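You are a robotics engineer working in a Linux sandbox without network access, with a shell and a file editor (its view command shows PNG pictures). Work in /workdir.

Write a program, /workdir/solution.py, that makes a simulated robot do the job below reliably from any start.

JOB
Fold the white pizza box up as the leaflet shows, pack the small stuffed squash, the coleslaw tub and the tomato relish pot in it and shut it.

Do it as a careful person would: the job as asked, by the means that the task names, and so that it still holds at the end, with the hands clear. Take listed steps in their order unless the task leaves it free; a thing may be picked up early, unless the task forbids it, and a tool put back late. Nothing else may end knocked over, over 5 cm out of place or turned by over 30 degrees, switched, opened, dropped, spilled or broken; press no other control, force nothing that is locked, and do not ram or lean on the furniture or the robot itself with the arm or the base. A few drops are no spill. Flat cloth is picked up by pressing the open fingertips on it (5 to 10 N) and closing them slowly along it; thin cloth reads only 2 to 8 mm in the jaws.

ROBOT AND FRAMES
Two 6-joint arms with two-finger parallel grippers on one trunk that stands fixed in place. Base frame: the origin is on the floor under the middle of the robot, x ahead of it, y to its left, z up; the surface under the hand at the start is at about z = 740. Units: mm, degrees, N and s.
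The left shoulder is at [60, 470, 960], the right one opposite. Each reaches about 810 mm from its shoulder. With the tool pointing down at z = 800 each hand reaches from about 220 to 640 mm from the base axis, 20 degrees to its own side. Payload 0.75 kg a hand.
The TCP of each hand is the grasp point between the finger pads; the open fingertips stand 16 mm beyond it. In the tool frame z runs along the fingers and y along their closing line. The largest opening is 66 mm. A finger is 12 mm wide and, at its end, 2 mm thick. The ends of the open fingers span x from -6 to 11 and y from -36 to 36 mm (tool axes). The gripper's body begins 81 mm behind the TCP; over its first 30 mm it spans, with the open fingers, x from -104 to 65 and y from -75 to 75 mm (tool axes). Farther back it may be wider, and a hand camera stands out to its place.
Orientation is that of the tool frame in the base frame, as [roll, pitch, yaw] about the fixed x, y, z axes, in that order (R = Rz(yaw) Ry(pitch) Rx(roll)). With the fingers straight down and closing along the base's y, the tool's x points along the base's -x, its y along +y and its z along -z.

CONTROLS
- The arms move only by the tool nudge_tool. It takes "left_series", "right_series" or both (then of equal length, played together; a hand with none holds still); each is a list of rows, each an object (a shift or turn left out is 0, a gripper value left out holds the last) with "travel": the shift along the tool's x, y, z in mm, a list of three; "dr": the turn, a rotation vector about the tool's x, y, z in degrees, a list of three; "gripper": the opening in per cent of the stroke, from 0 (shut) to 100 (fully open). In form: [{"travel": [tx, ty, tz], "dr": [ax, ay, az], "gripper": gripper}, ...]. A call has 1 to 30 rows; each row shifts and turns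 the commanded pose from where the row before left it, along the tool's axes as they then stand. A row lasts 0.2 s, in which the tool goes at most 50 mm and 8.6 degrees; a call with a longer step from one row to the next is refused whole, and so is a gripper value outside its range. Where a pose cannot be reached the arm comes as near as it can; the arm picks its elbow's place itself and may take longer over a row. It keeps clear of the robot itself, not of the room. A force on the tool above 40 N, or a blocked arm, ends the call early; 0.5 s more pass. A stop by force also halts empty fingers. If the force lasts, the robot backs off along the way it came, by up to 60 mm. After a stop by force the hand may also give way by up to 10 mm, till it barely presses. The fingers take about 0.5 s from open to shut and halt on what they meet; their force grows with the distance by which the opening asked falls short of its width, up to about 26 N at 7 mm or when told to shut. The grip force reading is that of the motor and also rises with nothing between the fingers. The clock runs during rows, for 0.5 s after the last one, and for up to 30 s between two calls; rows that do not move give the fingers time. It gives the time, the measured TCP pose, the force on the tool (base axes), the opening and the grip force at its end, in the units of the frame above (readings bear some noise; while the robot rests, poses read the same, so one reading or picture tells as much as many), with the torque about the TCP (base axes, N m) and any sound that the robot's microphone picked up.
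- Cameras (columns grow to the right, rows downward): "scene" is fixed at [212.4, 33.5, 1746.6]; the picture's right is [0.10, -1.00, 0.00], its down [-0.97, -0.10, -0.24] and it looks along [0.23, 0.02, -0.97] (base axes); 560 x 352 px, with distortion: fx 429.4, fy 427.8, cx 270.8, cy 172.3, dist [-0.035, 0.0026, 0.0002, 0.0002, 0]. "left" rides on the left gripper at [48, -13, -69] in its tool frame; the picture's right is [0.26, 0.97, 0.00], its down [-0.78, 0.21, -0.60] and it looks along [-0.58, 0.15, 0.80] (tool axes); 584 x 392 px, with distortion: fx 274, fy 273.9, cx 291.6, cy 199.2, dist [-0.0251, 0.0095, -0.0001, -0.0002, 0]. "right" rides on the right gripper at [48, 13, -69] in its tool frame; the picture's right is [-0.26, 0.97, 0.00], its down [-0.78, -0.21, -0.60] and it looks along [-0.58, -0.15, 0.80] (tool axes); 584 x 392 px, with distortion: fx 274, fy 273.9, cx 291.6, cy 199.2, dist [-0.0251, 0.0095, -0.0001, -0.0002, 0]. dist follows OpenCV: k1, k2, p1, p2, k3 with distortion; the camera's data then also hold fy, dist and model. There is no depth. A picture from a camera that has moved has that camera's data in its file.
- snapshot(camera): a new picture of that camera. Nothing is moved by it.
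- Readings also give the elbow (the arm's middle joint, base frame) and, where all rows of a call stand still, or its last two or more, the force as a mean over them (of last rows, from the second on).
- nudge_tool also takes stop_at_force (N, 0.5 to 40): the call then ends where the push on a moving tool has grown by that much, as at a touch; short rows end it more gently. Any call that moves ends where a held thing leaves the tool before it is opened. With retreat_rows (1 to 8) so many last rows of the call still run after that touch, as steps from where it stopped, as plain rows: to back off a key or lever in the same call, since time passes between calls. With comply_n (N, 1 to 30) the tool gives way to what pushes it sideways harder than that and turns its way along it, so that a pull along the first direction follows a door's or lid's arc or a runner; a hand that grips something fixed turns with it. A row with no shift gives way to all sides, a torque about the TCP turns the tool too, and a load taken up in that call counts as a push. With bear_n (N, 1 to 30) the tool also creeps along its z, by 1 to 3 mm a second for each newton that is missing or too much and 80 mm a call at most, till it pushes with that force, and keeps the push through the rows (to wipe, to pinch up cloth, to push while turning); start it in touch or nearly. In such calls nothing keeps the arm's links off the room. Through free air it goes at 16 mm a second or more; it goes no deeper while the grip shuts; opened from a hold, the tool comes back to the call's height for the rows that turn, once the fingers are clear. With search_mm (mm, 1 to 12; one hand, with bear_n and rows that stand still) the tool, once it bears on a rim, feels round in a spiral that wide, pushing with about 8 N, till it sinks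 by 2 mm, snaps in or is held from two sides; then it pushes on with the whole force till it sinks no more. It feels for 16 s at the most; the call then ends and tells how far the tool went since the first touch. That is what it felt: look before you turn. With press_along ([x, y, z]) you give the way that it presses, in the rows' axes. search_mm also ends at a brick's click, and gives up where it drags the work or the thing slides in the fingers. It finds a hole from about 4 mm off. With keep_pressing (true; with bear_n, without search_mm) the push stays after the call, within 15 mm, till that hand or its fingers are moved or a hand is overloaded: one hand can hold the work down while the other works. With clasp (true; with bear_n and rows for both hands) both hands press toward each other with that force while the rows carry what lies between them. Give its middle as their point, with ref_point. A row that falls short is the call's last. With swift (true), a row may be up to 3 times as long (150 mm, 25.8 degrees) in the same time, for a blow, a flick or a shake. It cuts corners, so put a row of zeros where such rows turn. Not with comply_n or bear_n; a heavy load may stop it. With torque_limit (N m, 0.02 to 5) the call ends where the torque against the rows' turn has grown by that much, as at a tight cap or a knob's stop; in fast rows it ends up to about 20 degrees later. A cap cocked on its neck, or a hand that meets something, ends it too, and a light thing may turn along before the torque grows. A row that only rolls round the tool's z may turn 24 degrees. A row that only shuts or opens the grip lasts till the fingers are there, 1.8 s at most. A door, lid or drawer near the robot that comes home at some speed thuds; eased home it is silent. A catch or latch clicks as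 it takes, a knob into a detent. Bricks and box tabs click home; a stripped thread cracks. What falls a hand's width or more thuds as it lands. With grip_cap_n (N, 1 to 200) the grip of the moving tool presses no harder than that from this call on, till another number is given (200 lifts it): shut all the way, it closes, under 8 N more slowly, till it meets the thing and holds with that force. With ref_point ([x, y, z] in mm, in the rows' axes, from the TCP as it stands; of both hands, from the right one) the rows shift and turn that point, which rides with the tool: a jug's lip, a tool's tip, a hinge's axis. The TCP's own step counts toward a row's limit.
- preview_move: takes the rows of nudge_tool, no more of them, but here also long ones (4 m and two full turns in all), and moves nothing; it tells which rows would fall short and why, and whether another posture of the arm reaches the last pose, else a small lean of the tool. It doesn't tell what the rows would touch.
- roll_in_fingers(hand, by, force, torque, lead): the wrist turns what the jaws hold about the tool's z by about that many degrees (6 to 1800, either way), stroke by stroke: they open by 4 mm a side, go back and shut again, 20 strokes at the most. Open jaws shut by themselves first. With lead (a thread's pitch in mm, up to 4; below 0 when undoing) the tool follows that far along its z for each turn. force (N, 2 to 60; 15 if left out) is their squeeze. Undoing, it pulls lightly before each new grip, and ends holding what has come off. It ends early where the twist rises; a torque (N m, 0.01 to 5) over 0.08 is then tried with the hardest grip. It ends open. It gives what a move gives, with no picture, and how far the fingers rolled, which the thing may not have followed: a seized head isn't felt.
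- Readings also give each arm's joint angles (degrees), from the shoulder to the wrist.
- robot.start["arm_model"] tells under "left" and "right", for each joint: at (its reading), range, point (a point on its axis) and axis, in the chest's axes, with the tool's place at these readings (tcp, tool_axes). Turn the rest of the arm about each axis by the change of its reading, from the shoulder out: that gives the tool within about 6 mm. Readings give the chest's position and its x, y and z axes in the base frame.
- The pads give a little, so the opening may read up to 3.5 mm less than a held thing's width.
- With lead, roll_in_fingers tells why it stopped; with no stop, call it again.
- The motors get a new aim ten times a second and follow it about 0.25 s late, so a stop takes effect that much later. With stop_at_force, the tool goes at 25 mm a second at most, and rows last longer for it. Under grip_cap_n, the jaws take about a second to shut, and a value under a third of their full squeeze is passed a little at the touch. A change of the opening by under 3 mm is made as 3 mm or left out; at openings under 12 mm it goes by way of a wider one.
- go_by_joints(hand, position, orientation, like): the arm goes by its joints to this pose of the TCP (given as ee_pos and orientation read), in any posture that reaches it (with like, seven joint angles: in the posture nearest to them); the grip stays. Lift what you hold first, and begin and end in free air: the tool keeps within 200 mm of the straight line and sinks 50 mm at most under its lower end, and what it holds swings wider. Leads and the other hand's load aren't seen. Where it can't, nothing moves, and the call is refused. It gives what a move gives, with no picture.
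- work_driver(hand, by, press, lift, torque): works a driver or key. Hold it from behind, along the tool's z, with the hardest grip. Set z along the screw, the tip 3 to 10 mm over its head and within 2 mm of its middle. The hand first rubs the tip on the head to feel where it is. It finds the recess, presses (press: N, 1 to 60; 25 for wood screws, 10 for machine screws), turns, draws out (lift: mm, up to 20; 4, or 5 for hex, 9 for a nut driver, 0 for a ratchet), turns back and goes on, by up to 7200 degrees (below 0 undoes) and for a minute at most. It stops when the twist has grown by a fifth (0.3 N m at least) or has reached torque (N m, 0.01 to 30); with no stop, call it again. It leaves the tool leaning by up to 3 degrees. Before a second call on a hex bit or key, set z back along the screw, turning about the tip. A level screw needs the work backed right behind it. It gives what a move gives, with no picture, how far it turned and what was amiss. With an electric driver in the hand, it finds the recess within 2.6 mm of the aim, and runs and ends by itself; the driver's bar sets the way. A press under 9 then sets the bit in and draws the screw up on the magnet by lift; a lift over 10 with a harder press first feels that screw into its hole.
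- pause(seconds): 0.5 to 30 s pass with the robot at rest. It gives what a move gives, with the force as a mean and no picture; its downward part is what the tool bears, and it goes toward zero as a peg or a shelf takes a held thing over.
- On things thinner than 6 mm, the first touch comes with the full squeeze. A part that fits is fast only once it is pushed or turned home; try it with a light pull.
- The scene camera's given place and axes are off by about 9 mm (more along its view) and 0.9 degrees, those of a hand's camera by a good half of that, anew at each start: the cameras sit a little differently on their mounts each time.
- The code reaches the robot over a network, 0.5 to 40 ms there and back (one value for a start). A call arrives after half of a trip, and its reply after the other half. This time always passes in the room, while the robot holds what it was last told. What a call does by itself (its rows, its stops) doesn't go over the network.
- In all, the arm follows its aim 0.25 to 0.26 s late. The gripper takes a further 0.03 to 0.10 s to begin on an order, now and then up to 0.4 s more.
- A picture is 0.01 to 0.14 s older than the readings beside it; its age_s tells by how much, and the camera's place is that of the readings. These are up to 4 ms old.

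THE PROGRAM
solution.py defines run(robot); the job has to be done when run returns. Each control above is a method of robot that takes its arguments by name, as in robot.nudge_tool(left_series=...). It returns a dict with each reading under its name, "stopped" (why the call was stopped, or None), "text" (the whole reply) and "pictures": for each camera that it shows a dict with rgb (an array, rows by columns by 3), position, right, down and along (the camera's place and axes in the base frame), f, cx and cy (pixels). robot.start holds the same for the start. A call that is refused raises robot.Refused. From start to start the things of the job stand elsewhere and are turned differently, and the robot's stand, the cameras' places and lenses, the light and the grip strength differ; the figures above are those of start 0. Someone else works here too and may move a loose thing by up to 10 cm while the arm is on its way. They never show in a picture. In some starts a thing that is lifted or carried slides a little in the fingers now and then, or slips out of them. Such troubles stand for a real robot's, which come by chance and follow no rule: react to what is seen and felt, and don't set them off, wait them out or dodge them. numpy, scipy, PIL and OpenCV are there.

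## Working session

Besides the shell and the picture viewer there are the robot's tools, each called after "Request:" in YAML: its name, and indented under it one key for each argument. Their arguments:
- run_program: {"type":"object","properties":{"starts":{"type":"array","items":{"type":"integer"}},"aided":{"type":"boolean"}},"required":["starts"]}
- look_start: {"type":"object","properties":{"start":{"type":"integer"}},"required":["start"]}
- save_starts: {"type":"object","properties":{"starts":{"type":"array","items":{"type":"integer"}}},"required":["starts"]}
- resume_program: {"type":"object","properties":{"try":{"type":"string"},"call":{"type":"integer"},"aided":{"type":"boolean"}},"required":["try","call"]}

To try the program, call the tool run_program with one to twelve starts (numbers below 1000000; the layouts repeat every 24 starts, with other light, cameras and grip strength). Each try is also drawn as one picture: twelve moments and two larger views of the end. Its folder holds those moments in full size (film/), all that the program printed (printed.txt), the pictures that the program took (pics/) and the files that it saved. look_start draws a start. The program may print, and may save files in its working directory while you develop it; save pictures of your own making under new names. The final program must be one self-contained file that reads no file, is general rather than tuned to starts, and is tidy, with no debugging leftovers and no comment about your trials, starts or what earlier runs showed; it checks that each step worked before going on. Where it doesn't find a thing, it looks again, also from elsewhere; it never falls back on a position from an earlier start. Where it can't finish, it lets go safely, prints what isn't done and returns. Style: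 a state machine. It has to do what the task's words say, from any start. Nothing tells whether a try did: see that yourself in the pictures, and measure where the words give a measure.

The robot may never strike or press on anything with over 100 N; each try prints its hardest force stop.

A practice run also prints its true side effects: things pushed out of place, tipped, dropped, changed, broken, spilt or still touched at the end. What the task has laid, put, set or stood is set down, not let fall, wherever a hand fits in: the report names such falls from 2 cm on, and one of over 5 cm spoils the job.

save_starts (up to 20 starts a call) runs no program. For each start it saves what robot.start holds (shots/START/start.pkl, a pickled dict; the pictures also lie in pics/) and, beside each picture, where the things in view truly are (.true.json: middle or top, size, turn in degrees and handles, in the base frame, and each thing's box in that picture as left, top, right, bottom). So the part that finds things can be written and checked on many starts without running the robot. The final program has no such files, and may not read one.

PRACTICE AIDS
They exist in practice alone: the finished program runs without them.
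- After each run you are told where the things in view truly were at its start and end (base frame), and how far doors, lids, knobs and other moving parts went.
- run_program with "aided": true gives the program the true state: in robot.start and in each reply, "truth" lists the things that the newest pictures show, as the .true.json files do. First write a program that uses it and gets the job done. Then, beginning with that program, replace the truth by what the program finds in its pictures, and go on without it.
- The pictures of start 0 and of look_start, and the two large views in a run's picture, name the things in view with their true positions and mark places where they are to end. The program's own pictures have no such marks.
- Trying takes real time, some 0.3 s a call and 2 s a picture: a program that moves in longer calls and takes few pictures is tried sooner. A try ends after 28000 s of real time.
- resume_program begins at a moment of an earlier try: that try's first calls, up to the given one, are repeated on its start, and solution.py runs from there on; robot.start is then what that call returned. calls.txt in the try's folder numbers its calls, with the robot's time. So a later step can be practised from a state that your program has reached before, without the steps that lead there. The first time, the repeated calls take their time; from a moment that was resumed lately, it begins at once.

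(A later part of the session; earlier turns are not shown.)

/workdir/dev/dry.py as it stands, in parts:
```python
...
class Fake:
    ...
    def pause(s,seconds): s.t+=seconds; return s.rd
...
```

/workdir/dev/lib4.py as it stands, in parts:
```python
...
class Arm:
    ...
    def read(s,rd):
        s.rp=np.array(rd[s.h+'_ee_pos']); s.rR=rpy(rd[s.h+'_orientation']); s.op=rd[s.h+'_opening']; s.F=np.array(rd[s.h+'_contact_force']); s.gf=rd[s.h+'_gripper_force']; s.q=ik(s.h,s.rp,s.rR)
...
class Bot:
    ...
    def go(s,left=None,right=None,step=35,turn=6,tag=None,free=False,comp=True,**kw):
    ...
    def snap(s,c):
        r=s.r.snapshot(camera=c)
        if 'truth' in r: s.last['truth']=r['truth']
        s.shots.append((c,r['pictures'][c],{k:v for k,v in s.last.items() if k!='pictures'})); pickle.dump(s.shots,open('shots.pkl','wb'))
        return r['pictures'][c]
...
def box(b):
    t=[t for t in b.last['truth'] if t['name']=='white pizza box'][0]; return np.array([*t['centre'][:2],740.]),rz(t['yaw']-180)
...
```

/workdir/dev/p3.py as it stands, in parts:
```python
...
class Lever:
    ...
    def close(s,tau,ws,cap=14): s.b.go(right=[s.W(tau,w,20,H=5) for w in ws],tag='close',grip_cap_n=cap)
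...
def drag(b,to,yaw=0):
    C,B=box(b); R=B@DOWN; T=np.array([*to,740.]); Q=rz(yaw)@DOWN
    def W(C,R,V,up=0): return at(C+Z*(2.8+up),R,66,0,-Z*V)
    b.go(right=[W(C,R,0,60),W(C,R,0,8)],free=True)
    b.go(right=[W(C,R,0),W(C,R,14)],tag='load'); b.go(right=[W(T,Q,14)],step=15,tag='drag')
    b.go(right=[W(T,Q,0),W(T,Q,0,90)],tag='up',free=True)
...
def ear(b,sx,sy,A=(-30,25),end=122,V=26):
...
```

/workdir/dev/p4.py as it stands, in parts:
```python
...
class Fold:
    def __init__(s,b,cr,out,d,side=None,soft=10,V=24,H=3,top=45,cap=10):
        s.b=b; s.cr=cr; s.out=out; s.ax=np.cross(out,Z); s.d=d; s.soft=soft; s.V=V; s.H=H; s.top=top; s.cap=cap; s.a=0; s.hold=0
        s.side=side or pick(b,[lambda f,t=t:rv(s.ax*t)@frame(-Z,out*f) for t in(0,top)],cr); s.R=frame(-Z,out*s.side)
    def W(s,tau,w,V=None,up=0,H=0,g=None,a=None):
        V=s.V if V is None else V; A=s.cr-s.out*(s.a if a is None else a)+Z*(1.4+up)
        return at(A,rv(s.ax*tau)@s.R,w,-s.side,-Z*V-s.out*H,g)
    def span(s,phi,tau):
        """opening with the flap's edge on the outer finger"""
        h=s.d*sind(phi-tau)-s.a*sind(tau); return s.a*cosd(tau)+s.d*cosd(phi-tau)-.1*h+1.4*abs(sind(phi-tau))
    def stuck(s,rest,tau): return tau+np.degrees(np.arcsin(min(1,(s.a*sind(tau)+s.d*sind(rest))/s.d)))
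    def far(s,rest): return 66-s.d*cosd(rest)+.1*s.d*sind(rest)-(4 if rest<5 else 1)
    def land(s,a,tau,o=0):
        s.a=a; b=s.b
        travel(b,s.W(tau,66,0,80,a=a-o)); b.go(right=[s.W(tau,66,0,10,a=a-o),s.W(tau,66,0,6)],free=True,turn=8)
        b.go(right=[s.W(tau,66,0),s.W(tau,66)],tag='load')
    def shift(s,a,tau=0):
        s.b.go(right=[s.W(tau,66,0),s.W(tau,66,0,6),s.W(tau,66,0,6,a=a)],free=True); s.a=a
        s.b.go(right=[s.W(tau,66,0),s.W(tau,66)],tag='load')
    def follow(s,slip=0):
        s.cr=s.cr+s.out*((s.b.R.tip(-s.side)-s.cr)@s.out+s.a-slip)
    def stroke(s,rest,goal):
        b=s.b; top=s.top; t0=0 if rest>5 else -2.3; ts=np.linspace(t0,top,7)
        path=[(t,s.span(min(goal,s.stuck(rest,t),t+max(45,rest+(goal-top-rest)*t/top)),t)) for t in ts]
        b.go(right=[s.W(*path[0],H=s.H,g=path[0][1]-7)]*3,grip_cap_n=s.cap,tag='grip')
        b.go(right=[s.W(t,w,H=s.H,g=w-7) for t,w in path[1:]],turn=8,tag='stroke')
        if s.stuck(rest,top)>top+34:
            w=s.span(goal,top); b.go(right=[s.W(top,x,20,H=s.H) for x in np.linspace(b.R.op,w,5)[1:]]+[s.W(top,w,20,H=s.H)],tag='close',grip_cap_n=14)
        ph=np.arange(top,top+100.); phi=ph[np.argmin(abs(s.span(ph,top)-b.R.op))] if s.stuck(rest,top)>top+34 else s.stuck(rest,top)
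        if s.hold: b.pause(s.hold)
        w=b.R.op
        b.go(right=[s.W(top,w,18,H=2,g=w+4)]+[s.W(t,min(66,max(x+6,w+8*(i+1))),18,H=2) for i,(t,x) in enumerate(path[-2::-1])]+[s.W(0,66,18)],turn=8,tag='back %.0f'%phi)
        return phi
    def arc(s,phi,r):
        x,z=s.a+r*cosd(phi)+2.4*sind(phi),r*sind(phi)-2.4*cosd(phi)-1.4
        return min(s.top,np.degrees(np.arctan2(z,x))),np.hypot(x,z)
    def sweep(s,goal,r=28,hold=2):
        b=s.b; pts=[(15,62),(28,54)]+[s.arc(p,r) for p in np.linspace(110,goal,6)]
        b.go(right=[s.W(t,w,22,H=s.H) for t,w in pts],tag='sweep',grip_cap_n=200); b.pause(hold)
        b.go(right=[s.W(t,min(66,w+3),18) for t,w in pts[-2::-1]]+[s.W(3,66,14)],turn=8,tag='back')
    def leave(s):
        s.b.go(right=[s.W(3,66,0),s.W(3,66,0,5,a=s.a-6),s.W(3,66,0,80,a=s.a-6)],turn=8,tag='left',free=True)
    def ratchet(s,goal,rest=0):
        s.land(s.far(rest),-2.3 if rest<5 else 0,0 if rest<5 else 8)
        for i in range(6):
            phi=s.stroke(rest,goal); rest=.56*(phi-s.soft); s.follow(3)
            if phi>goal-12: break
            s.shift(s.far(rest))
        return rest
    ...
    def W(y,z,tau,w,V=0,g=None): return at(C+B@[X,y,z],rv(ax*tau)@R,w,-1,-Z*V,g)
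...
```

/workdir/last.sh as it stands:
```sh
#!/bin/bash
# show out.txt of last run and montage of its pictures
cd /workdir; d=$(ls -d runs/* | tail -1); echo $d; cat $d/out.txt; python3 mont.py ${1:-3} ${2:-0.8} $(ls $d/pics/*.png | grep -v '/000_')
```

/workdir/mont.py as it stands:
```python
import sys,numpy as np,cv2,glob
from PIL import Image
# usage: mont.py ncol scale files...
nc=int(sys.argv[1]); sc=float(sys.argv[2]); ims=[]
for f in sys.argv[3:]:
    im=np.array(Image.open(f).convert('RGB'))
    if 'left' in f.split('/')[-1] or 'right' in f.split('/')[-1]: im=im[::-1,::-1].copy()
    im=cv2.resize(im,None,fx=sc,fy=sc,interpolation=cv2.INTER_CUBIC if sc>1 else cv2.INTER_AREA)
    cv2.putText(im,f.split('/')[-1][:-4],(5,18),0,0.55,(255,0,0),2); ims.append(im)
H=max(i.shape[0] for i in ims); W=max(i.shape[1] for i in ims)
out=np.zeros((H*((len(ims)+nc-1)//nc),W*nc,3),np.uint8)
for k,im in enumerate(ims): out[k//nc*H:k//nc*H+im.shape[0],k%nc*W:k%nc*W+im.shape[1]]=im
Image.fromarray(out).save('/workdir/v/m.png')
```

Request:
run_program:
  starts: [12]
  aided: true

```text
start 12: the program ran to its end; ended at 63 s after 33 calls; force stops 0; side effects: none; picture: runs/039_start12/film.png
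truly, at the start (base frame, mm): white pizza box middle [422.0, -164.0, 741.0], turned -180.0 degrees; small stuffed squash middle [593.0, 152.0, 768.0], turned -86.0 degrees; white pizza box inside top [422.0, -165.0, 743.0], turned -180.0 degrees; coleslaw tub middle [473.0, 145.0, 769.0], turned -86.0 degrees; tomato relish pot middle [396.0, 140.0, 765.0], turned -86.0 degrees; cherry cheese board middle [518.0, 147.0, 745.0], turned -86.0 degrees; white pizza box right side middle [296.0, -164.0, 741.0], turned to -0.0 degrees (shut 90.0, open 0.0); white pizza box back wall middle [422.0, -275.0, 741.0], turned to -0.0 degrees (shut 90.0, open 0.0); white pizza box front wall middle [422.0, -53.0, 741.0], turned to -0.0 degrees (shut 90.0, open 0.0); white pizza box right back ear middle [296.0, -275.0, 741.0], turned to 0.0 degrees (shut 90.0, open 0.0); white pizza box right front ear middle [296.0, -52.0, 741.0], turned to -0.0 degrees (shut 90.0, open 0.0); white pizza box wall top middle [421.0, -25.0, 741.0], turned to -0.0 degrees (shut 90.0, open 0.0); white pizza box left side middle [548.0, -163.0, 741.0], turned to 0.0 degrees (shut 90.0, open 0.0); white pizza box inner wall middle [421.0, 3.0, 741.0], turned to -0.0 degrees (shut 90.0, open 0.0); white pizza box left back ear middle [548.0, -274.0, 741.0], turned to 0.0 degrees (shut 90.0, open 0.0); white pizza box left front ear middle [548.0, -51.0, 741.0], turned to -0.0 degrees (shut 90.0, open 0.0)
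truly, at the end (base frame, mm): white pizza box middle [366.0, -211.0, 741.0], turned 179.0 degrees; small stuffed squash middle [593.0, 152.0, 768.0], turned -86.0 degrees; white pizza box inside top [366.0, -213.0, 743.0], turned 179.0 degrees; coleslaw tub middle [473.0, 145.0, 769.0], turned -86.0 degrees; tomato relish pot middle [396.0, 140.0, 765.0], turned -86.0 degrees; white pizza box right side middle [240.0, -209.0, 742.0], turned to 0.2 degrees (shut 90.0, open 0.0); white pizza box right front ear middle [242.0, -97.0, 742.0], turned to 0.1 degrees (shut 90.0, open 0.0); white pizza box front wall middle [368.0, -100.0, 742.0], turned to 0.0 degrees (shut 90.0, open 0.0); white pizza box back wall middle [364.0, -323.0, 742.0], turned to 0.0 degrees (shut 90.0, open 0.0); white pizza box wall top middle [369.0, -72.0, 742.0], turned to 0.0 degrees (shut 90.0, open 0.0); white pizza box inner wall middle [369.0, -45.0, 742.0], turned to 0.0 degrees (shut 90.0, open 0.0); white pizza box right lid wing middle [246.0, -430.0, 742.0], turned to 0.0 degrees (shut 90.0, open 0.0); white pizza box left side middle [472.0, -213.0, 766.0], turned to 80.0 degrees (shut 90.0, open 0.0); white pizza box lid middle [362.0, -429.0, 742.0], turned to -0.0 degrees (shut 90.0, open 0.0); white pizza box left front ear middle [474.0, -101.0, 766.0], turned to -1.3 degrees (shut 90.0, open 0.0); white pizza box left back ear middle [470.0, -324.0, 765.0], turned to -1.3 degrees (shut 90.0, open 0.0)
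truly, parts that move: white pizza box right side turns from 90 (shut) to 0 (open) degrees: -0 at the start, -0 to 0.3 on the way, 0.2 at the end; white pizza box back wall turns from 90 (shut) to 0 (open) degrees: -0 at the start, -0 to 0.2 on the way, 0 at the end; white pizza box front wall turns from 90 (shut) to 0 (open) degrees: -0 at the start, -0 to 0.4 on the way, 0 at the end; white pizza box right back ear turns from 90 (shut) to 0 (open) degrees: 0 at the start, 0 to 0.2 on the way, 0.2 at the end; white pizza box right front ear turns from 90 (shut) to 0 (open) degrees: -0 at the start, -0 to 0.1 on the way, 0.1 at the end; white pizza box wall top turns from 90 (shut) to 0 (open) degrees: -0 at the start, -0 to -0 on the way, 0 at the end; white pizza box left side turns from 90 (shut) to 0 (open) degrees: 0 at the start, 0 to 135.6 on the way, 80 at the end; white pizza box inner wall turns from 90 (shut) to 0 (open) degrees: -0 at the start, -0 to -0 on the way, 0 at the end
```

```bash
cd /workdir && ./last.sh 2 1.2
```

```text
runs/039_start12
load r e [-0.3 0.0 -0.4] tips [421.8 -131.0 742.5] [421.7 -196.9 742.3] F [3.5 2.9 18.0] op 65.9 0.0 box 422,-164,741 0 0
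drag r e [-6.4 12.5 -0.1] tips [407.8 -179.9 742.7] [409.6 -245.3 742.6] F [2.2 6.3 9.9] op 65.5 0.0 box 413,-199,741 0 0
up r e [1.3 -0.7 -3.6] tips [416.2 -192.8 829.0] [416.4 -258.7 829.4] F [-0.3 0.0 -2.2] op 65.9 0.1 box 414,-200,741 0 0
load r e [0.3 -0.2 -0.5] tips [502.7 -200.2 742.2] [568.2 -200.0 739.8] F [5.2 3.6 24.6] op 65.5 0.2 box 414,-201,741 0 0
grip r e [0.7 -0.5 -0.2] tips [502.7 -200.5 742.3] [565.1 -200.3 740.2] F [11.2 3.5 21.3] op 62.4 8.3 box 414,-201,741 0 0
stroke r e [-7.8 1.3 -0.8] tips [497.0 -198.9 744.8] [534.6 -198.2 777.7] F [4.4 3.0 12.1] op 49.9 0.1 ls=38 box 406,-202,741 -1 0
STOP stopped in row 1 (right hand): the held thing left the tool; the commanded pose is now the measured one []
back 53 r e [0.0 0.0 0.0] tips [497.3 -198.6 744.8] [535.4 -197.5 778.9] F [-1.7 0.3 4.5] op 51.1 0.1 ls=23 box 406,-202,741 -1 0 stopped in row 1 (right hand): the held thing left the tool; the commanded pose is now the measured one
load r e [-0.5 -2.2 -0.2] tips [485.3 -201.9 742.5] [550.0 -202.2 742.6] F [8.6 3.0 23.9] op 64.7 0.1 box 402,-202,741 0 0
grip r e [-1.3 -2.3 -0.4] tips [485.3 -202.0 742.3] [548.1 -202.3 742.4] F [12.5 5.9 23.1] op 62.8 9.4 box 402,-202,741 0 0
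stroke r e [-10.0 -1.6 0.7] tips [477.0 -201.7 745.7] [510.0 -201.2 774.3] F [5.1 1.7 13.7] op 43.7 4.9 ls=79 box 388,-204,742 -1 0
STOP stopped in row 2 (right hand): the held thing left the tool; the commanded pose is now the measured one []
close r e [0.0 0.0 0.0] tips [477.2 -202.9 745.1] [509.8 -202.5 773.6] F [-1.2 0.7 2.9] op 43.3 0.4 ls=62 box 377,-207,741 0 0 stopped in row 2 (right hand): the held thing left the tool; the commanded pose is now the measured one
back 97 r e [-6.1 -2.5 -1.0] tips [479.0 -203.0 742.4] [544.8 -202.2 741.3] F [-6.5 -3.7 18.7] op 65.9 0.1 ls=36 box 377,-207,741 0 0
load r e [-3.1 -0.4 -0.4] tips [459.2 -200.4 742.4] [524.3 -200.3 742.4] F [8.3 4.7 23.3] op 65.1 0.0 box 376,-207,741 0 0
grip r e [-5.4 -0.5 -0.8] tips [459.3 -200.5 742.2] [519.4 -200.5 741.8] F [10.0 5.6 23.3] op 60.1 0.1 box 376,-207,741 0 0
stroke r e [-11.6 2.7 -0.6] tips [452.8 -197.3 744.7] [468.2 -197.1 758.0] F [1.6 3.0 18.7] op 20.3 0.1 ls=120 box 372,-209,741 -1 0
close r e [-9.7 2.8 1.2] tips [452.7 -197.2 744.6] [472.3 -196.8 761.8] F [-0.9 -0.1 17.1] op 26.1 0.0 ls=113 box 371,-209,741 -1 0
back 132 r e [-7.2 -1.7 -1.2] tips [454.6 -202.3 742.2] [520.4 -201.4 741.1] F [-3.0 -1.0 19.3] op 65.9 0.1 ls=62 box 371,-209,741 -1 0
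load r e [-1.3 -0.6 -0.3] tips [443.4 -200.5 742.4] [508.5 -200.5 742.6] F [6.8 4.4 24.5] op 65.1 0.0 box 371,-209,741 -1 0
sweep r e [-4.4 0.8 2.5] tips [438.7 -199.1 744.7] [456.5 -198.9 754.5] F [2.4 -0.2 13.0] op 20.3 4.3 ls=135 box 367,-211,741 -1 0
pause lfe=-2 lbe=-2 box 366,-211,741 -1 0
back r e [-4.2 -2.1 -0.3] tips [440.5 -202.4 742.8] [505.1 -201.8 745.7] F [-4.3 -2.6 15.7] op 64.7 0.3 ls=80 box 366,-212,741 -1 0
left r e [-0.6 -1.3 -0.7] tips [450.1 -201.2 822.2] [514.7 -201.4 825.4] F [-0.1 0.0 -2.7] op 64.7 0.2 box 366,-211,741 -1 0
STOP None ["right hand out of reach, approached as far as the arm can: row 1 (row 1: the arm would meet the robot's body; short by 11.0 mm and 0.0 degrees)"]
```

```bash
cd /workdir
python3 - <<'E'
s=open('/workdir/dev/p4.py').read()
s=s.replace("V=24,H=3,top=45","V=28,H=0,top=47")
a=s.index("    def stroke("); e=s.index("    def arc(")
s=s[:a]+'''    def stroke(s,rest,goal):
        b=s.b; top=s.top; t0=0 if rest>5 else -2.3; ts=np.linspace(t0,top,10); slides=s.stuck(rest,top)>top+42
        path=[(t,s.span(min(goal,s.stuck(rest,t),t+max(45,rest+(goal-top-rest)*t/top)),t)) for t in ts]
        b.go(right=[s.W(*path[0],H=s.H,g=path[0][1]-11)]*3,grip_cap_n=s.cap,tag='grip')
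        b.go(right=[s.W(t,w-2,H=s.H,g=w-11) for t,w in path[1:]],tag='stroke')
        phi=s.stuck(rest,top)
        if slides:
            w=s.span(goal,top); b.go(right=[s.W(top,x,H=s.H) for x in np.linspace(b.R.op,w,5)[1:]]+[s.W(top,w,H=s.H)],tag='close',grip_cap_n=14)
            ph=np.arange(top,top+100.); phi=ph[np.argmin(abs(s.span(ph,top)-b.R.op))]
        if s.hold: b.pause(s.hold)
        w=b.R.op
        b.go(right=[s.W(top,w,22,g=w+4)]+[s.W(t,min(66,max(x+6,w+6*(i+1))),20) for i,(t,x) in enumerate(path[-2::-1])]+[s.W(0,66,18)],turn=8,tag='back %.0f'%phi)
        return phi
'''+s[e:]
s=s.replace("s.W(t,w,22,H=s.H) for t,w in pts","s.W(t,w,26,H=s.H) for t,w in pts")
s=s.replace("s.follow(3)","s.follow(6)")
open('/workdir/dev/p4.py','w').write(s)
E
cat > dev/e24.py <<'E'
def side(b,sx):
    C,B=box(b); L=Fold(b,C+B@[101.5*sx,0,1.4],B@[sx,0,0],48.6)
    r=L.ratchet(132); L.shift(L.far(r)); L.sweep(165,30,8); L.leave()
def main(b):
    b.snap('scene'); b.go(right=[(b.R.goal[0]+[10,0,20],None)],free=True)
    drag(b,(425,-225),0)
    side(b,-1); side(b,1)
    b.snap('right')
E
cat dev/lib4.py dev/p3.py dev/p4.py dev/e24.py > solution.py; python3 dev/dry.py 415 -215 0 | tail -5
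```

```text
t 194.29999999999836 qmin [28.3 12.5 58.6 -109.9 22.5 -67.1] qmax [49.9 58.9 122.0 21.8 97.2 55.6] maxstep [3.0 6.3 9.6 24.3 8.6 25.6]
```

Request:
run_program:
  starts: [12]
  aided: true

```text
start 12: the program ran to its end; ended at 100 s after 43 calls; force stops 0; side effects: none; picture: runs/040_start12/film.png
truly, at the start (base frame, mm): white pizza box middle [422.0, -164.0, 741.0], turned -180.0 degrees; small stuffed squash middle [593.0, 152.0, 768.0], turned -86.0 degrees; white pizza box inside top [422.0, -165.0, 743.0], turned -180.0 degrees; coleslaw tub middle [473.0, 145.0, 769.0], turned -86.0 degrees; tomato relish pot middle [396.0, 140.0, 765.0], turned -86.0 degrees; cherry cheese board middle [518.0, 147.0, 745.0], turned -86.0 degrees; white pizza box right side middle [296.0, -164.0, 741.0], turned to -0.0 degrees (shut 90.0, open 0.0); white pizza box back wall middle [422.0, -275.0, 741.0], turned to -0.0 degrees (shut 90.0, open 0.0); white pizza box front wall middle [422.0, -53.0, 741.0], turned to -0.0 degrees (shut 90.0, open 0.0); white pizza box right back ear middle [296.0, -275.0, 741.0], turned to 0.0 degrees (shut 90.0, open 0.0); white pizza box right front ear middle [296.0, -52.0, 741.0], turned to -0.0 degrees (shut 90.0, open 0.0); white pizza box wall top middle [421.0, -25.0, 741.0], turned to -0.0 degrees (shut 90.0, open 0.0); white pizza box left side middle [548.0, -163.0, 741.0], turned to 0.0 degrees (shut 90.0, open 0.0); white pizza box inner wall middle [421.0, 3.0, 741.0], turned to -0.0 degrees (shut 90.0, open 0.0); white pizza box left back ear middle [548.0, -274.0, 741.0], turned to 0.0 degrees (shut 90.0, open 0.0); white pizza box left front ear middle [548.0, -51.0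, 741.0], turned to -0.0 degrees (shut 90.0, open 0.0)
truly, at the end (base frame, mm): white pizza box middle [405.0, -215.0, 741.0], turned -179.0 degrees; small stuffed squash middle [593.0, 152.0, 768.0], turned -86.0 degrees; white pizza box inside top [405.0, -216.0, 743.0], turned -179.0 degrees; coleslaw tub middle [473.0, 145.0, 769.0], turned -86.0 degrees; tomato relish pot middle [396.0, 140.0, 765.0], turned -86.0 degrees; white pizza box left side middle [508.0, -213.0, 766.0], turned to 87.2 degrees (shut 90.0, open 0.0); white pizza box left front ear middle [511.0, -101.0, 766.0], turned to -10.2 degrees (shut 90.0, open 0.0); white pizza box front wall middle [403.0, -103.0, 742.0], turned to 0.0 degrees (shut 90.0, open 0.0); white pizza box back wall middle [407.0, -326.0, 742.0], turned to 0.0 degrees (shut 90.0, open 0.0); white pizza box wall top middle [403.0, -76.0, 742.0], turned to -0.1 degrees (shut 90.0, open 0.0); white pizza box inner wall middle [402.0, -48.0, 742.0], turned to -0.0 degrees (shut 90.0, open 0.0); white pizza box right side middle [301.0, -217.0, 766.0], turned to 82.3 degrees (shut 90.0, open 0.0); white pizza box right front ear middle [299.0, -104.0, 766.0], turned to 0.2 degrees (shut 90.0, open 0.0); white pizza box right back ear middle [303.0, -327.0, 766.0], turned to 0.4 degrees (shut 90.0, open 0.0); white pizza box left lid wing middle [525.0, -433.0, 742.0], turned to 0.0 degrees (shut 90.0, open 0.0); cherry cheese board middle [518.0, 147.0, 745.0], turned -86.0 degrees
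truly, parts that move: white pizza box right side turns from 90 (shut) to 0 (open) degrees: -0 at the start, -0 to 140 on the way, 82.3 at the end; white pizza box back wall turns from 90 (shut) to 0 (open) degrees: -0 at the start, -0 to 0.2 on the way, 0 at the end; white pizza box front wall turns from 90 (shut) to 0 (open) degrees: -0 at the start, -0 to 0.4 on the way, 0 at the end; white pizza box right back ear turns from 90 (shut) to 0 (open) degrees: 0 at the start, -11.4 to 0.4 on the way, 0.4 at the end; white pizza box right front ear turns from 90 (shut) to 0 (open) degrees: -0 at the start, -11.4 to 0.2 on the way, 0.2 at the end; white pizza box wall top turns from 90 (shut) to 0 (open) degrees: -0 at the start, -0.1 to -0 on the way, -0.1 at the end; white pizza box left side turns from 90 (shut) to 0 (open) degrees: 0 at the start, 0 to 148.2 on the way, 87.2 at the end; white pizza box inner wall turns from 90 (shut) to 0 (open) degrees: -0 at the start, -0 to -0 on the way, -0 at the end
```

```bash
cd /workdir && ./last.sh 2 1.2
```

```text
runs/040_start12
load r e [0.6 -0.2 -0.4] tips [422.6 -131.5 742.3] [422.6 -197.0 742.4] F [0.9 0.3 18.6] op 65.5 0.0 box 422,-164,741 0 0
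drag r e [-8.4 13.5 -0.2] tips [416.0 -179.0 742.7] [417.2 -244.1 742.5] F [1.0 6.1 12.3] op 65.1 0.0 box 417,-204,741 1 0
up r e [0.5 -0.5 -3.5] tips [425.5 -192.6 829.2] [425.4 -258.5 829.4] F [-0.2 -0.7 -2.1] op 65.9 0.0 box 419,-207,741 1 0
load r e [-0.8 -0.7 -0.3] tips [264.3 -210.2 739.8] [330.1 -209.3 742.6] F [-0.2 2.7 35.0] op 65.9 0.0 box 419,-207,741 1 0
grip r e [-0.5 -0.8 -0.2] tips [269.6 -210.4 739.9] [329.6 -209.3 742.7] F [-0.6 0.7 25.0] op 60.1 8.6 box 419,-207,741 1 0
stroke r e [-3.9 -3.8 -2.7] tips [291.7 -213.0 778.8] [324.4 -212.5 742.2] F [-8.7 -5.2 27.1] op 49.1 5.8 rs=57 box 419,-207,741 1 0
back 59 r e [-6.5 0.7 0.1] tips [259.9 -208.9 743.0] [322.7 -208.1 742.8] F [-5.4 -2.6 16.3] op 62.8 0.0 rs=25 box 422,-205,741 1 0
load r e [0.1 -1.0 -0.2] tips [274.7 -210.5 742.4] [338.3 -209.6 742.8] F [0.2 2.0 31.2] op 63.6 0.0 box 423,-205,741 1 0
grip r e [2.0 -1.1 -0.4] tips [279.4 -210.6 742.1] [337.9 -209.4 742.7] F [4.8 5.4 28.2] op 58.5 8.8 box 423,-205,741 1 0
stroke r e [-2.7 -3.5 -0.1] tips [308.4 -212.6 773.8] [336.3 -211.8 742.2] F [-3.9 -4.3 25.0] op 42.1 8.3 rs=90 box 423,-205,741 1 0
close r e [4.7 -4.2 -1.3] tips [331.4 -212.5 755.0] [343.6 -212.3 741.9] F [3.0 -1.2 22.9] op 17.9 0.1 rs=130 box 422,-205,741 1 0
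back 133 r e [2.4 -1.9 0.0] tips [276.5 -211.6 742.7] [341.2 -210.1 742.9] F [4.1 3.1 5.2] op 64.7 0.8 rs=67 box 421,-206,741 1 0
load r e [1.0 -1.4 -0.3] tips [311.0 -210.2 742.4] [375.4 -209.1 742.6] F [3.8 1.9 30.1] op 64.4 0.1 box 429,-207,741 1 0
sweep r e [-8.9 -2.1 0.8] tips [341.3 -210.5 753.2] [367.0 -209.9 742.9] F [-0.5 -0.7 19.1] op 27.7 6.1 rs=139 rfe=-7 rbe=-7 box 428,-207,741 1 0
pause rfe=-11 rbe=-11 box 428,-207,741 1 0
back r e [-5.6 0.3 0.6] tips [304.3 -208.9 747.4] [368.5 -207.4 743.0] F [-0.2 2.9 8.3] op 64.4 0.1 rs=83 rfe=0 rbe=0 box 430,-206,741 0 0
left r e [-1.2 1.0 0.7] tips [302.5 -208.1 827.0] [367.5 -206.7 823.5] F [-0.6 -0.4 -2.8] op 65.1 0.1 box 432,-206,742 0 0
load r e [-1.5 -0.8 -0.7] tips [519.6 -206.8 742.2] [583.5 -207.0 739.4] F [-5.0 -1.6 34.5] op 64.0 0.0 box 432,-206,742 0 0
grip r e [0.7 -0.8 -0.6] tips [520.8 -206.7 742.1] [582.8 -206.9 739.7] F [10.6 4.6 23.7] op 62.0 9.1 box 432,-206,741 0 0
STOP stopped in row 9 (right hand): the held thing left the tool; the commanded pose is now the measured one []
stroke r e [0.0 0.0 0.0] tips [518.2 -204.6 745.2] [549.7 -203.9 778.7] F [-2.5 -0.4 5.8] op 46.0 0.1 ls=27 box 423,-207,741 -1 0 stopped in row 9 (right hand): the held thing left the tool; the commanded pose is now the measured one
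back 59 r e [-3.3 -4.7 -0.8] tips [517.6 -210.8 742.5] [581.6 -210.7 741.6] F [3.5 0.4 16.3] op 64.0 0.9 box 420,-210,741 0 0
load r e [-3.7 1.4 -0.7] tips [498.4 -204.4 742.3] [562.0 -204.6 741.8] F [8.3 5.4 28.8] op 63.6 0.1 box 418,-209,741 0 0
grip r e [-3.7 1.4 -0.7] tips [498.4 -204.4 742.3] [561.6 -204.5 741.8] F [8.8 5.9 27.5] op 63.2 8.6 box 417,-209,741 0 0
stroke r e [-12.1 4.8 -2.7] tips [492.3 -200.9 744.1] [513.2 -201.2 765.6] F [0.4 5.9 22.4] op 30.0 0.2 ls=115 box 414,-211,741 0 0
close r e [-9.3 4.4 0.3] tips [492.5 -201.5 744.0] [503.8 -201.3 755.9] F [-0.5 4.7 26.8] op 16.4 0.1 ls=133 box 414,-212,741 0 0
back 135 r e [-6.2 -1.5 -1.1] tips [494.8 -207.8 742.3] [560.3 -207.3 741.1] F [-5.7 -3.4 17.1] op 65.5 0.8 ls=70 box 414,-213,741 0 0
load r e [-3.0 -2.2 -0.8] tips [457.5 -208.1 742.3] [521.9 -208.3 741.7] F [5.3 2.4 25.3] op 64.4 0.0 box 407,-214,741 1 0
sweep r e [2.2 -2.6 6.6] tips [461.2 -208.6 748.9] [488.0 -208.4 758.7] F [-0.3 -1.2 24.4] op 28.5 6.0 ls=141 lfe=-7 lbe=-7 box 406,-215,741 1 0
pause ls=148 lfe=-28 lbe=-28 box 406,-215,741 1 0
back r e [-2.9 -3.8 -0.7] tips [457.5 -209.9 742.5] [522.1 -209.8 745.2] F [-3.6 -3.1 13.6] op 64.7 0.0 ls=87 lfe=-10 lbe=-10 box 405,-215,741 1 0
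left r e [0.7 -3.0 -0.9] tips [466.9 -208.8 822.1] [532.0 -209.3 825.1] F [0.0 -0.3 -2.9] op 65.1 0.0 box 405,-215,741 1 0
```

```bash
cd /workdir
tail -1 runs/040_start12/calls.txt; python3 - <<'E'
s=open('/workdir/dev/p4.py').read()
s=s.replace("def stroke(s,rest,goal):","def stroke(s,rest,goal,slack=11):").replace("path[0][1]-11","path[0][1]-slack").replace("g=w-11","g=w-slack")
s=s.replace("top=s.top; t0=0 if rest>5 else -2.3;","top=s.top if rest>5 else s.top-3; t0=0 if rest>5 else -2.3;")
s=s.replace("        if slides:\n","        if slides and goal>100:\n")
open('/workdir/dev/p4.py','w').write(s)
E
cat > dev/e25.py <<'E'
def main(b):
    b.snap('scene'); b.snap('right'); b.go(right=[(b.R.goal[0]+[10,0,20],None)],free=True)
    for sx,sy in((1,1),(1,-1),(-1,-1),(-1,1)): ear(b,sx,sy,end=115)
    b.snap('right')
    C,B=box(b); L=Fold(b,C+B@[-10,135.6,1.4],B@[0,1,0],53,1,soft=12)
    L.land(L.far(0),-2.3); L.stroke(0,135); L.follow(6); L.shift(L.far(20)); L.hold=5; L.stroke(20,135); L.leave()
    b.snap('right')
E
cat dev/lib4.py dev/p3.py dev/p4.py dev/e25.py > solution.py; python3 dev/dry.py 405 -215 1 | tail -5
```

```text
43 99.7 s snapshot
t 89.30000000000042 qmin [23.1 9.1 47.6 -59.4 8.6 -36.0] qmax [58.3 60.8 137.5 79.3 87.7 126.4] maxstep [3.5 6.6 10.6 24.0 6.6 32.8]
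```

Request:
resume_program:
  try: "runs/040_start12"
  call: 43
  aided: true

```text
start 12: the program ran to its end; ended at 198 s after 50 calls; force stops 0; side effects: none; picture: runs/041_start12/film.png
truly, at the start (base frame, mm): white pizza box middle [422.0, -164.0, 741.0], turned -180.0 degrees; small stuffed squash middle [593.0, 152.0, 768.0], turned -86.0 degrees; white pizza box inside top [422.0, -165.0, 743.0], turned -180.0 degrees; coleslaw tub middle [473.0, 145.0, 769.0], turned -86.0 degrees; tomato relish pot middle [396.0, 140.0, 765.0], turned -86.0 degrees; cherry cheese board middle [518.0, 147.0, 745.0], turned -86.0 degrees; white pizza box right side middle [296.0, -164.0, 741.0], turned to -0.0 degrees (shut 90.0, open 0.0); white pizza box back wall middle [422.0, -275.0, 741.0], turned to -0.0 degrees (shut 90.0, open 0.0); white pizza box front wall middle [422.0, -53.0, 741.0], turned to -0.0 degrees (shut 90.0, open 0.0); white pizza box right back ear middle [296.0, -275.0, 741.0], turned to 0.0 degrees (shut 90.0, open 0.0); white pizza box right front ear middle [296.0, -52.0, 741.0], turned to -0.0 degrees (shut 90.0, open 0.0); white pizza box wall top middle [421.0, -25.0, 741.0], turned to -0.0 degrees (shut 90.0, open 0.0); white pizza box left side middle [548.0, -163.0, 741.0], turned to 0.0 degrees (shut 90.0, open 0.0); white pizza box inner wall middle [421.0, 3.0, 741.0], turned to -0.0 degrees (shut 90.0, open 0.0); white pizza box left back ear middle [548.0, -274.0, 741.0], turned to 0.0 degrees (shut 90.0, open 0.0); white pizza box left front ear middle [548.0, -51.0, 741.0], turned to -0.0 degrees (shut 90.0, open 0.0)
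truly, at the end (base frame, mm): white pizza box middle [401.0, -239.0, 742.0], turned -177.0 degrees; small stuffed squash middle [593.0, 152.0, 768.0], turned -86.0 degrees; white pizza box inside top [401.0, -241.0, 743.0], turned -177.0 degrees; coleslaw tub middle [473.0, 145.0, 769.0], turned -86.0 degrees; tomato relish pot middle [396.0, 140.0, 765.0], turned -86.0 degrees; white pizza box inner wall middle [392.0, -75.0, 753.0], turned to -0.5 degrees (shut 90.0, open 0.0); white pizza box wall top middle [393.0, -100.0, 743.0], turned to 22.4 degrees (shut 90.0, open 0.0); white pizza box front wall middle [395.0, -128.0, 742.0], turned to -0.2 degrees (shut 90.0, open 0.0); white pizza box left front ear middle [473.0, -140.0, 769.0], turned to 66.8 degrees (shut 90.0, open 0.0); white pizza box right front ear middle [318.0, -150.0, 770.0], turned to 68.9 degrees (shut 90.0, open 0.0); white pizza box left side middle [505.0, -233.0, 766.0], turned to 84.2 degrees (shut 90.0, open 0.0); white pizza box right side middle [296.0, -245.0, 766.0], turned to 81.2 degrees (shut 90.0, open 0.0); cherry cheese board middle [518.0, 147.0, 745.0], turned -86.0 degrees; white pizza box left back ear middle [486.0, -329.0, 768.0], turned to 64.0 degrees (shut 90.0, open 0.0); white pizza box back wall middle [408.0, -350.0, 742.0], turned to 0.0 degrees (shut 90.0, open 0.0); white pizza box lid middle [414.0, -456.0, 741.0], turned to 0.0 degrees (shut 90.0, open 0.0)
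truly, parts that move: white pizza box right side turns from 90 (shut) to 0 (open) degrees: -0 at the start, -0 to 140 on the way, 81.2 at the end; white pizza box back wall turns from 90 (shut) to 0 (open) degrees: -0 at the start, -0 to 0.2 on the way, 0 at the end; white pizza box front wall turns from 90 (shut) to 0 (open) degrees: -0 at the start, -0.7 to 0.4 on the way, -0.2 at the end; white pizza box right back ear turns from 90 (shut) to 0 (open) degrees: 0 at the start, -11.4 to 109.8 on the way, 61.4 at the end; white pizza box right front ear turns from 90 (shut) to 0 (open) degrees: -0 at the start, -11.4 to 122.2 on the way, 68.9 at the end; white pizza box wall top turns from 90 (shut) to 0 (open) degrees: -0 at the start, -0.1 to 49.3 on the way, 22.4 at the end; white pizza box left side turns from 90 (shut) to 0 (open) degrees: 0 at the start, 0 to 148.2 on the way, 84.2 at the end; white pizza box inner wall turns from 90 (shut) to 0 (open) degrees: -0 at the start, -1 to 11.7 on the way, -0.5 at the end
```

```bash
cd /workdir && ./last.sh 2 1.2
```

```text
runs/041_start12
ear60 r e [-2.9 -5.2 -1.6] tips [475.7 -115.5 745.1] [476.5 -166.1 742.7] F [0.7 0.8 21.3] op 50.7 1.3 lfe=70 ls=82 rs=82 box 405,-215,741 1 0
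earend r e [-3.3 -6.0 -0.8] tips [466.6 -148.4 743.5] [476.9 -166.8 742.2] F [-0.2 0.1 21.3] op 21.1 0.2 lfe=119 box 406,-214,741 1 0
pause box 406,-214,741 1 0
left r e [-1.3 -0.0 -4.1] tips [478.6 -101.6 822.6] [479.1 -167.3 818.5] F [2.0 2.1 -1.7] op 65.9 0.1 lfe=67 box 406,-213,741 1 0
ear60 r e [-5.4 2.3 -0.3] tips [477.6 -262.7 743.5] [477.7 -312.5 746.6] F [4.6 1.9 16.9] op 49.9 0.5 ls=85 box 406,-213,741 1 0
earend r e [-6.7 2.6 0.0] tips [476.2 -262.5 742.8] [466.9 -280.5 744.4] F [-1.7 -0.5 21.8] op 20.3 0.1 box 406,-216,741 1 0
pause box 406,-216,741 1 0
left r e [-3.6 0.6 -1.9] tips [479.5 -257.6 820.5] [481.1 -323.3 825.1] F [0.3 -0.3 -3.1] op 65.9 0.1 box 406,-216,741 1 0
ear60 r e [-1.5 -2.1 -0.1] tips [329.3 -272.4 744.1] [330.9 -322.6 747.2] F [-1.1 -2.5 17.5] op 50.3 0.1 rbe=58 box 406,-217,741 1 0
earend r e [0.1 -2.1 -0.2] tips [330.7 -272.7 742.7] [340.6 -290.3 744.0] F [-4.7 -4.0 30.3] op 20.3 0.1 rbe=110 rs=85 box 406,-216,741 1 0
pause box 406,-216,741 1 0
left r e [0.4 0.5 -2.3] tips [330.7 -263.2 820.3] [331.7 -328.9 824.3] F [0.5 -0.6 -2.1] op 65.9 0.0 rbe=62 rs=80 box 406,-216,741 1 0
ear60 r e [1.8 -7.3 -0.9] tips [330.2 -121.9 746.0] [331.0 -171.7 743.7] F [3.6 -0.5 21.4] op 49.9 0.0 rfe=77 rs=85 box 405,-217,741 1 0
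earend r e [2.8 -9.5 -0.6] tips [340.9 -155.5 743.6] [331.2 -173.7 742.4] F [6.2 -1.7 22.3] op 20.7 0.1 rfe=122 box 405,-217,741 1 0
pause box 405,-217,741 1 0
left r e [-8.1 2.0 -1.4] tips [318.2 -103.3 826.1] [320.7 -168.5 820.7] F [-0.5 -0.3 -3.0] op 65.5 0.2 rfe=69 rs=81 box 404,-216,741 1 0
load r e [1.9 -0.6 -0.5] tips [392.6 -24.9 739.8] [393.8 -89.5 742.2] F [8.4 10.4 28.7] op 64.7 0.1 box 404,-216,741 1 0
grip r e [1.4 0.9 -0.3] tips [392.1 -25.6 740.2] [393.5 -89.6 742.1] F [7.8 10.5 23.1] op 64.0 8.3 box 404,-216,741 1 0
stroke r e [-7.9 1.3 -4.0] tips [383.2 -49.9 775.7] [383.5 -85.8 741.6] F [4.4 7.7 19.0] op 49.5 5.2 iw=12 wt=35 box 403,-224,742 2 0
back 51 r e [-3.9 1.0 -0.5] tips [386.6 -23.1 742.1] [388.1 -88.2 742.5] F [3.0 6.2 12.6] op 65.1 0.0 iw=-1 wt=13 box 402,-226,742 2 0
load r e [0.5 -1.6 -0.6] tips [391.3 -38.3 742.1] [392.6 -103.4 742.3] F [6.5 7.8 23.2] op 65.1 0.0 box 402,-228,742 2 0
grip r e [0.4 -1.6 -0.6] tips [391.1 -38.7 742.0] [392.5 -103.4 742.4] F [5.6 6.3 21.5] op 64.7 8.5 box 402,-228,742 2 0
stroke r e [-10.0 2.2 -2.0] tips [381.4 -65.4 777.9] [381.6 -99.3 741.7] F [5.9 6.9 18.2] op 49.5 9.2 iw=11 wt=49 box 400,-236,741 3 0
pause box 400,-237,741 3 0
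back 82 r e [-6.5 -0.2 -0.9] tips [384.0 -36.8 741.7] [385.6 -102.3 742.2] F [-2.7 -0.9 14.6] op 65.5 0.0 iw=-0 wt=22 box 400,-240,742 4 0
left r e [-1.1 0.3 -0.3] tips [389.6 -30.0 825.9] [390.9 -95.8 822.5] F [1.0 -1.0 -1.0] op 65.9 0.0 box 401,-239,742 3 0
```

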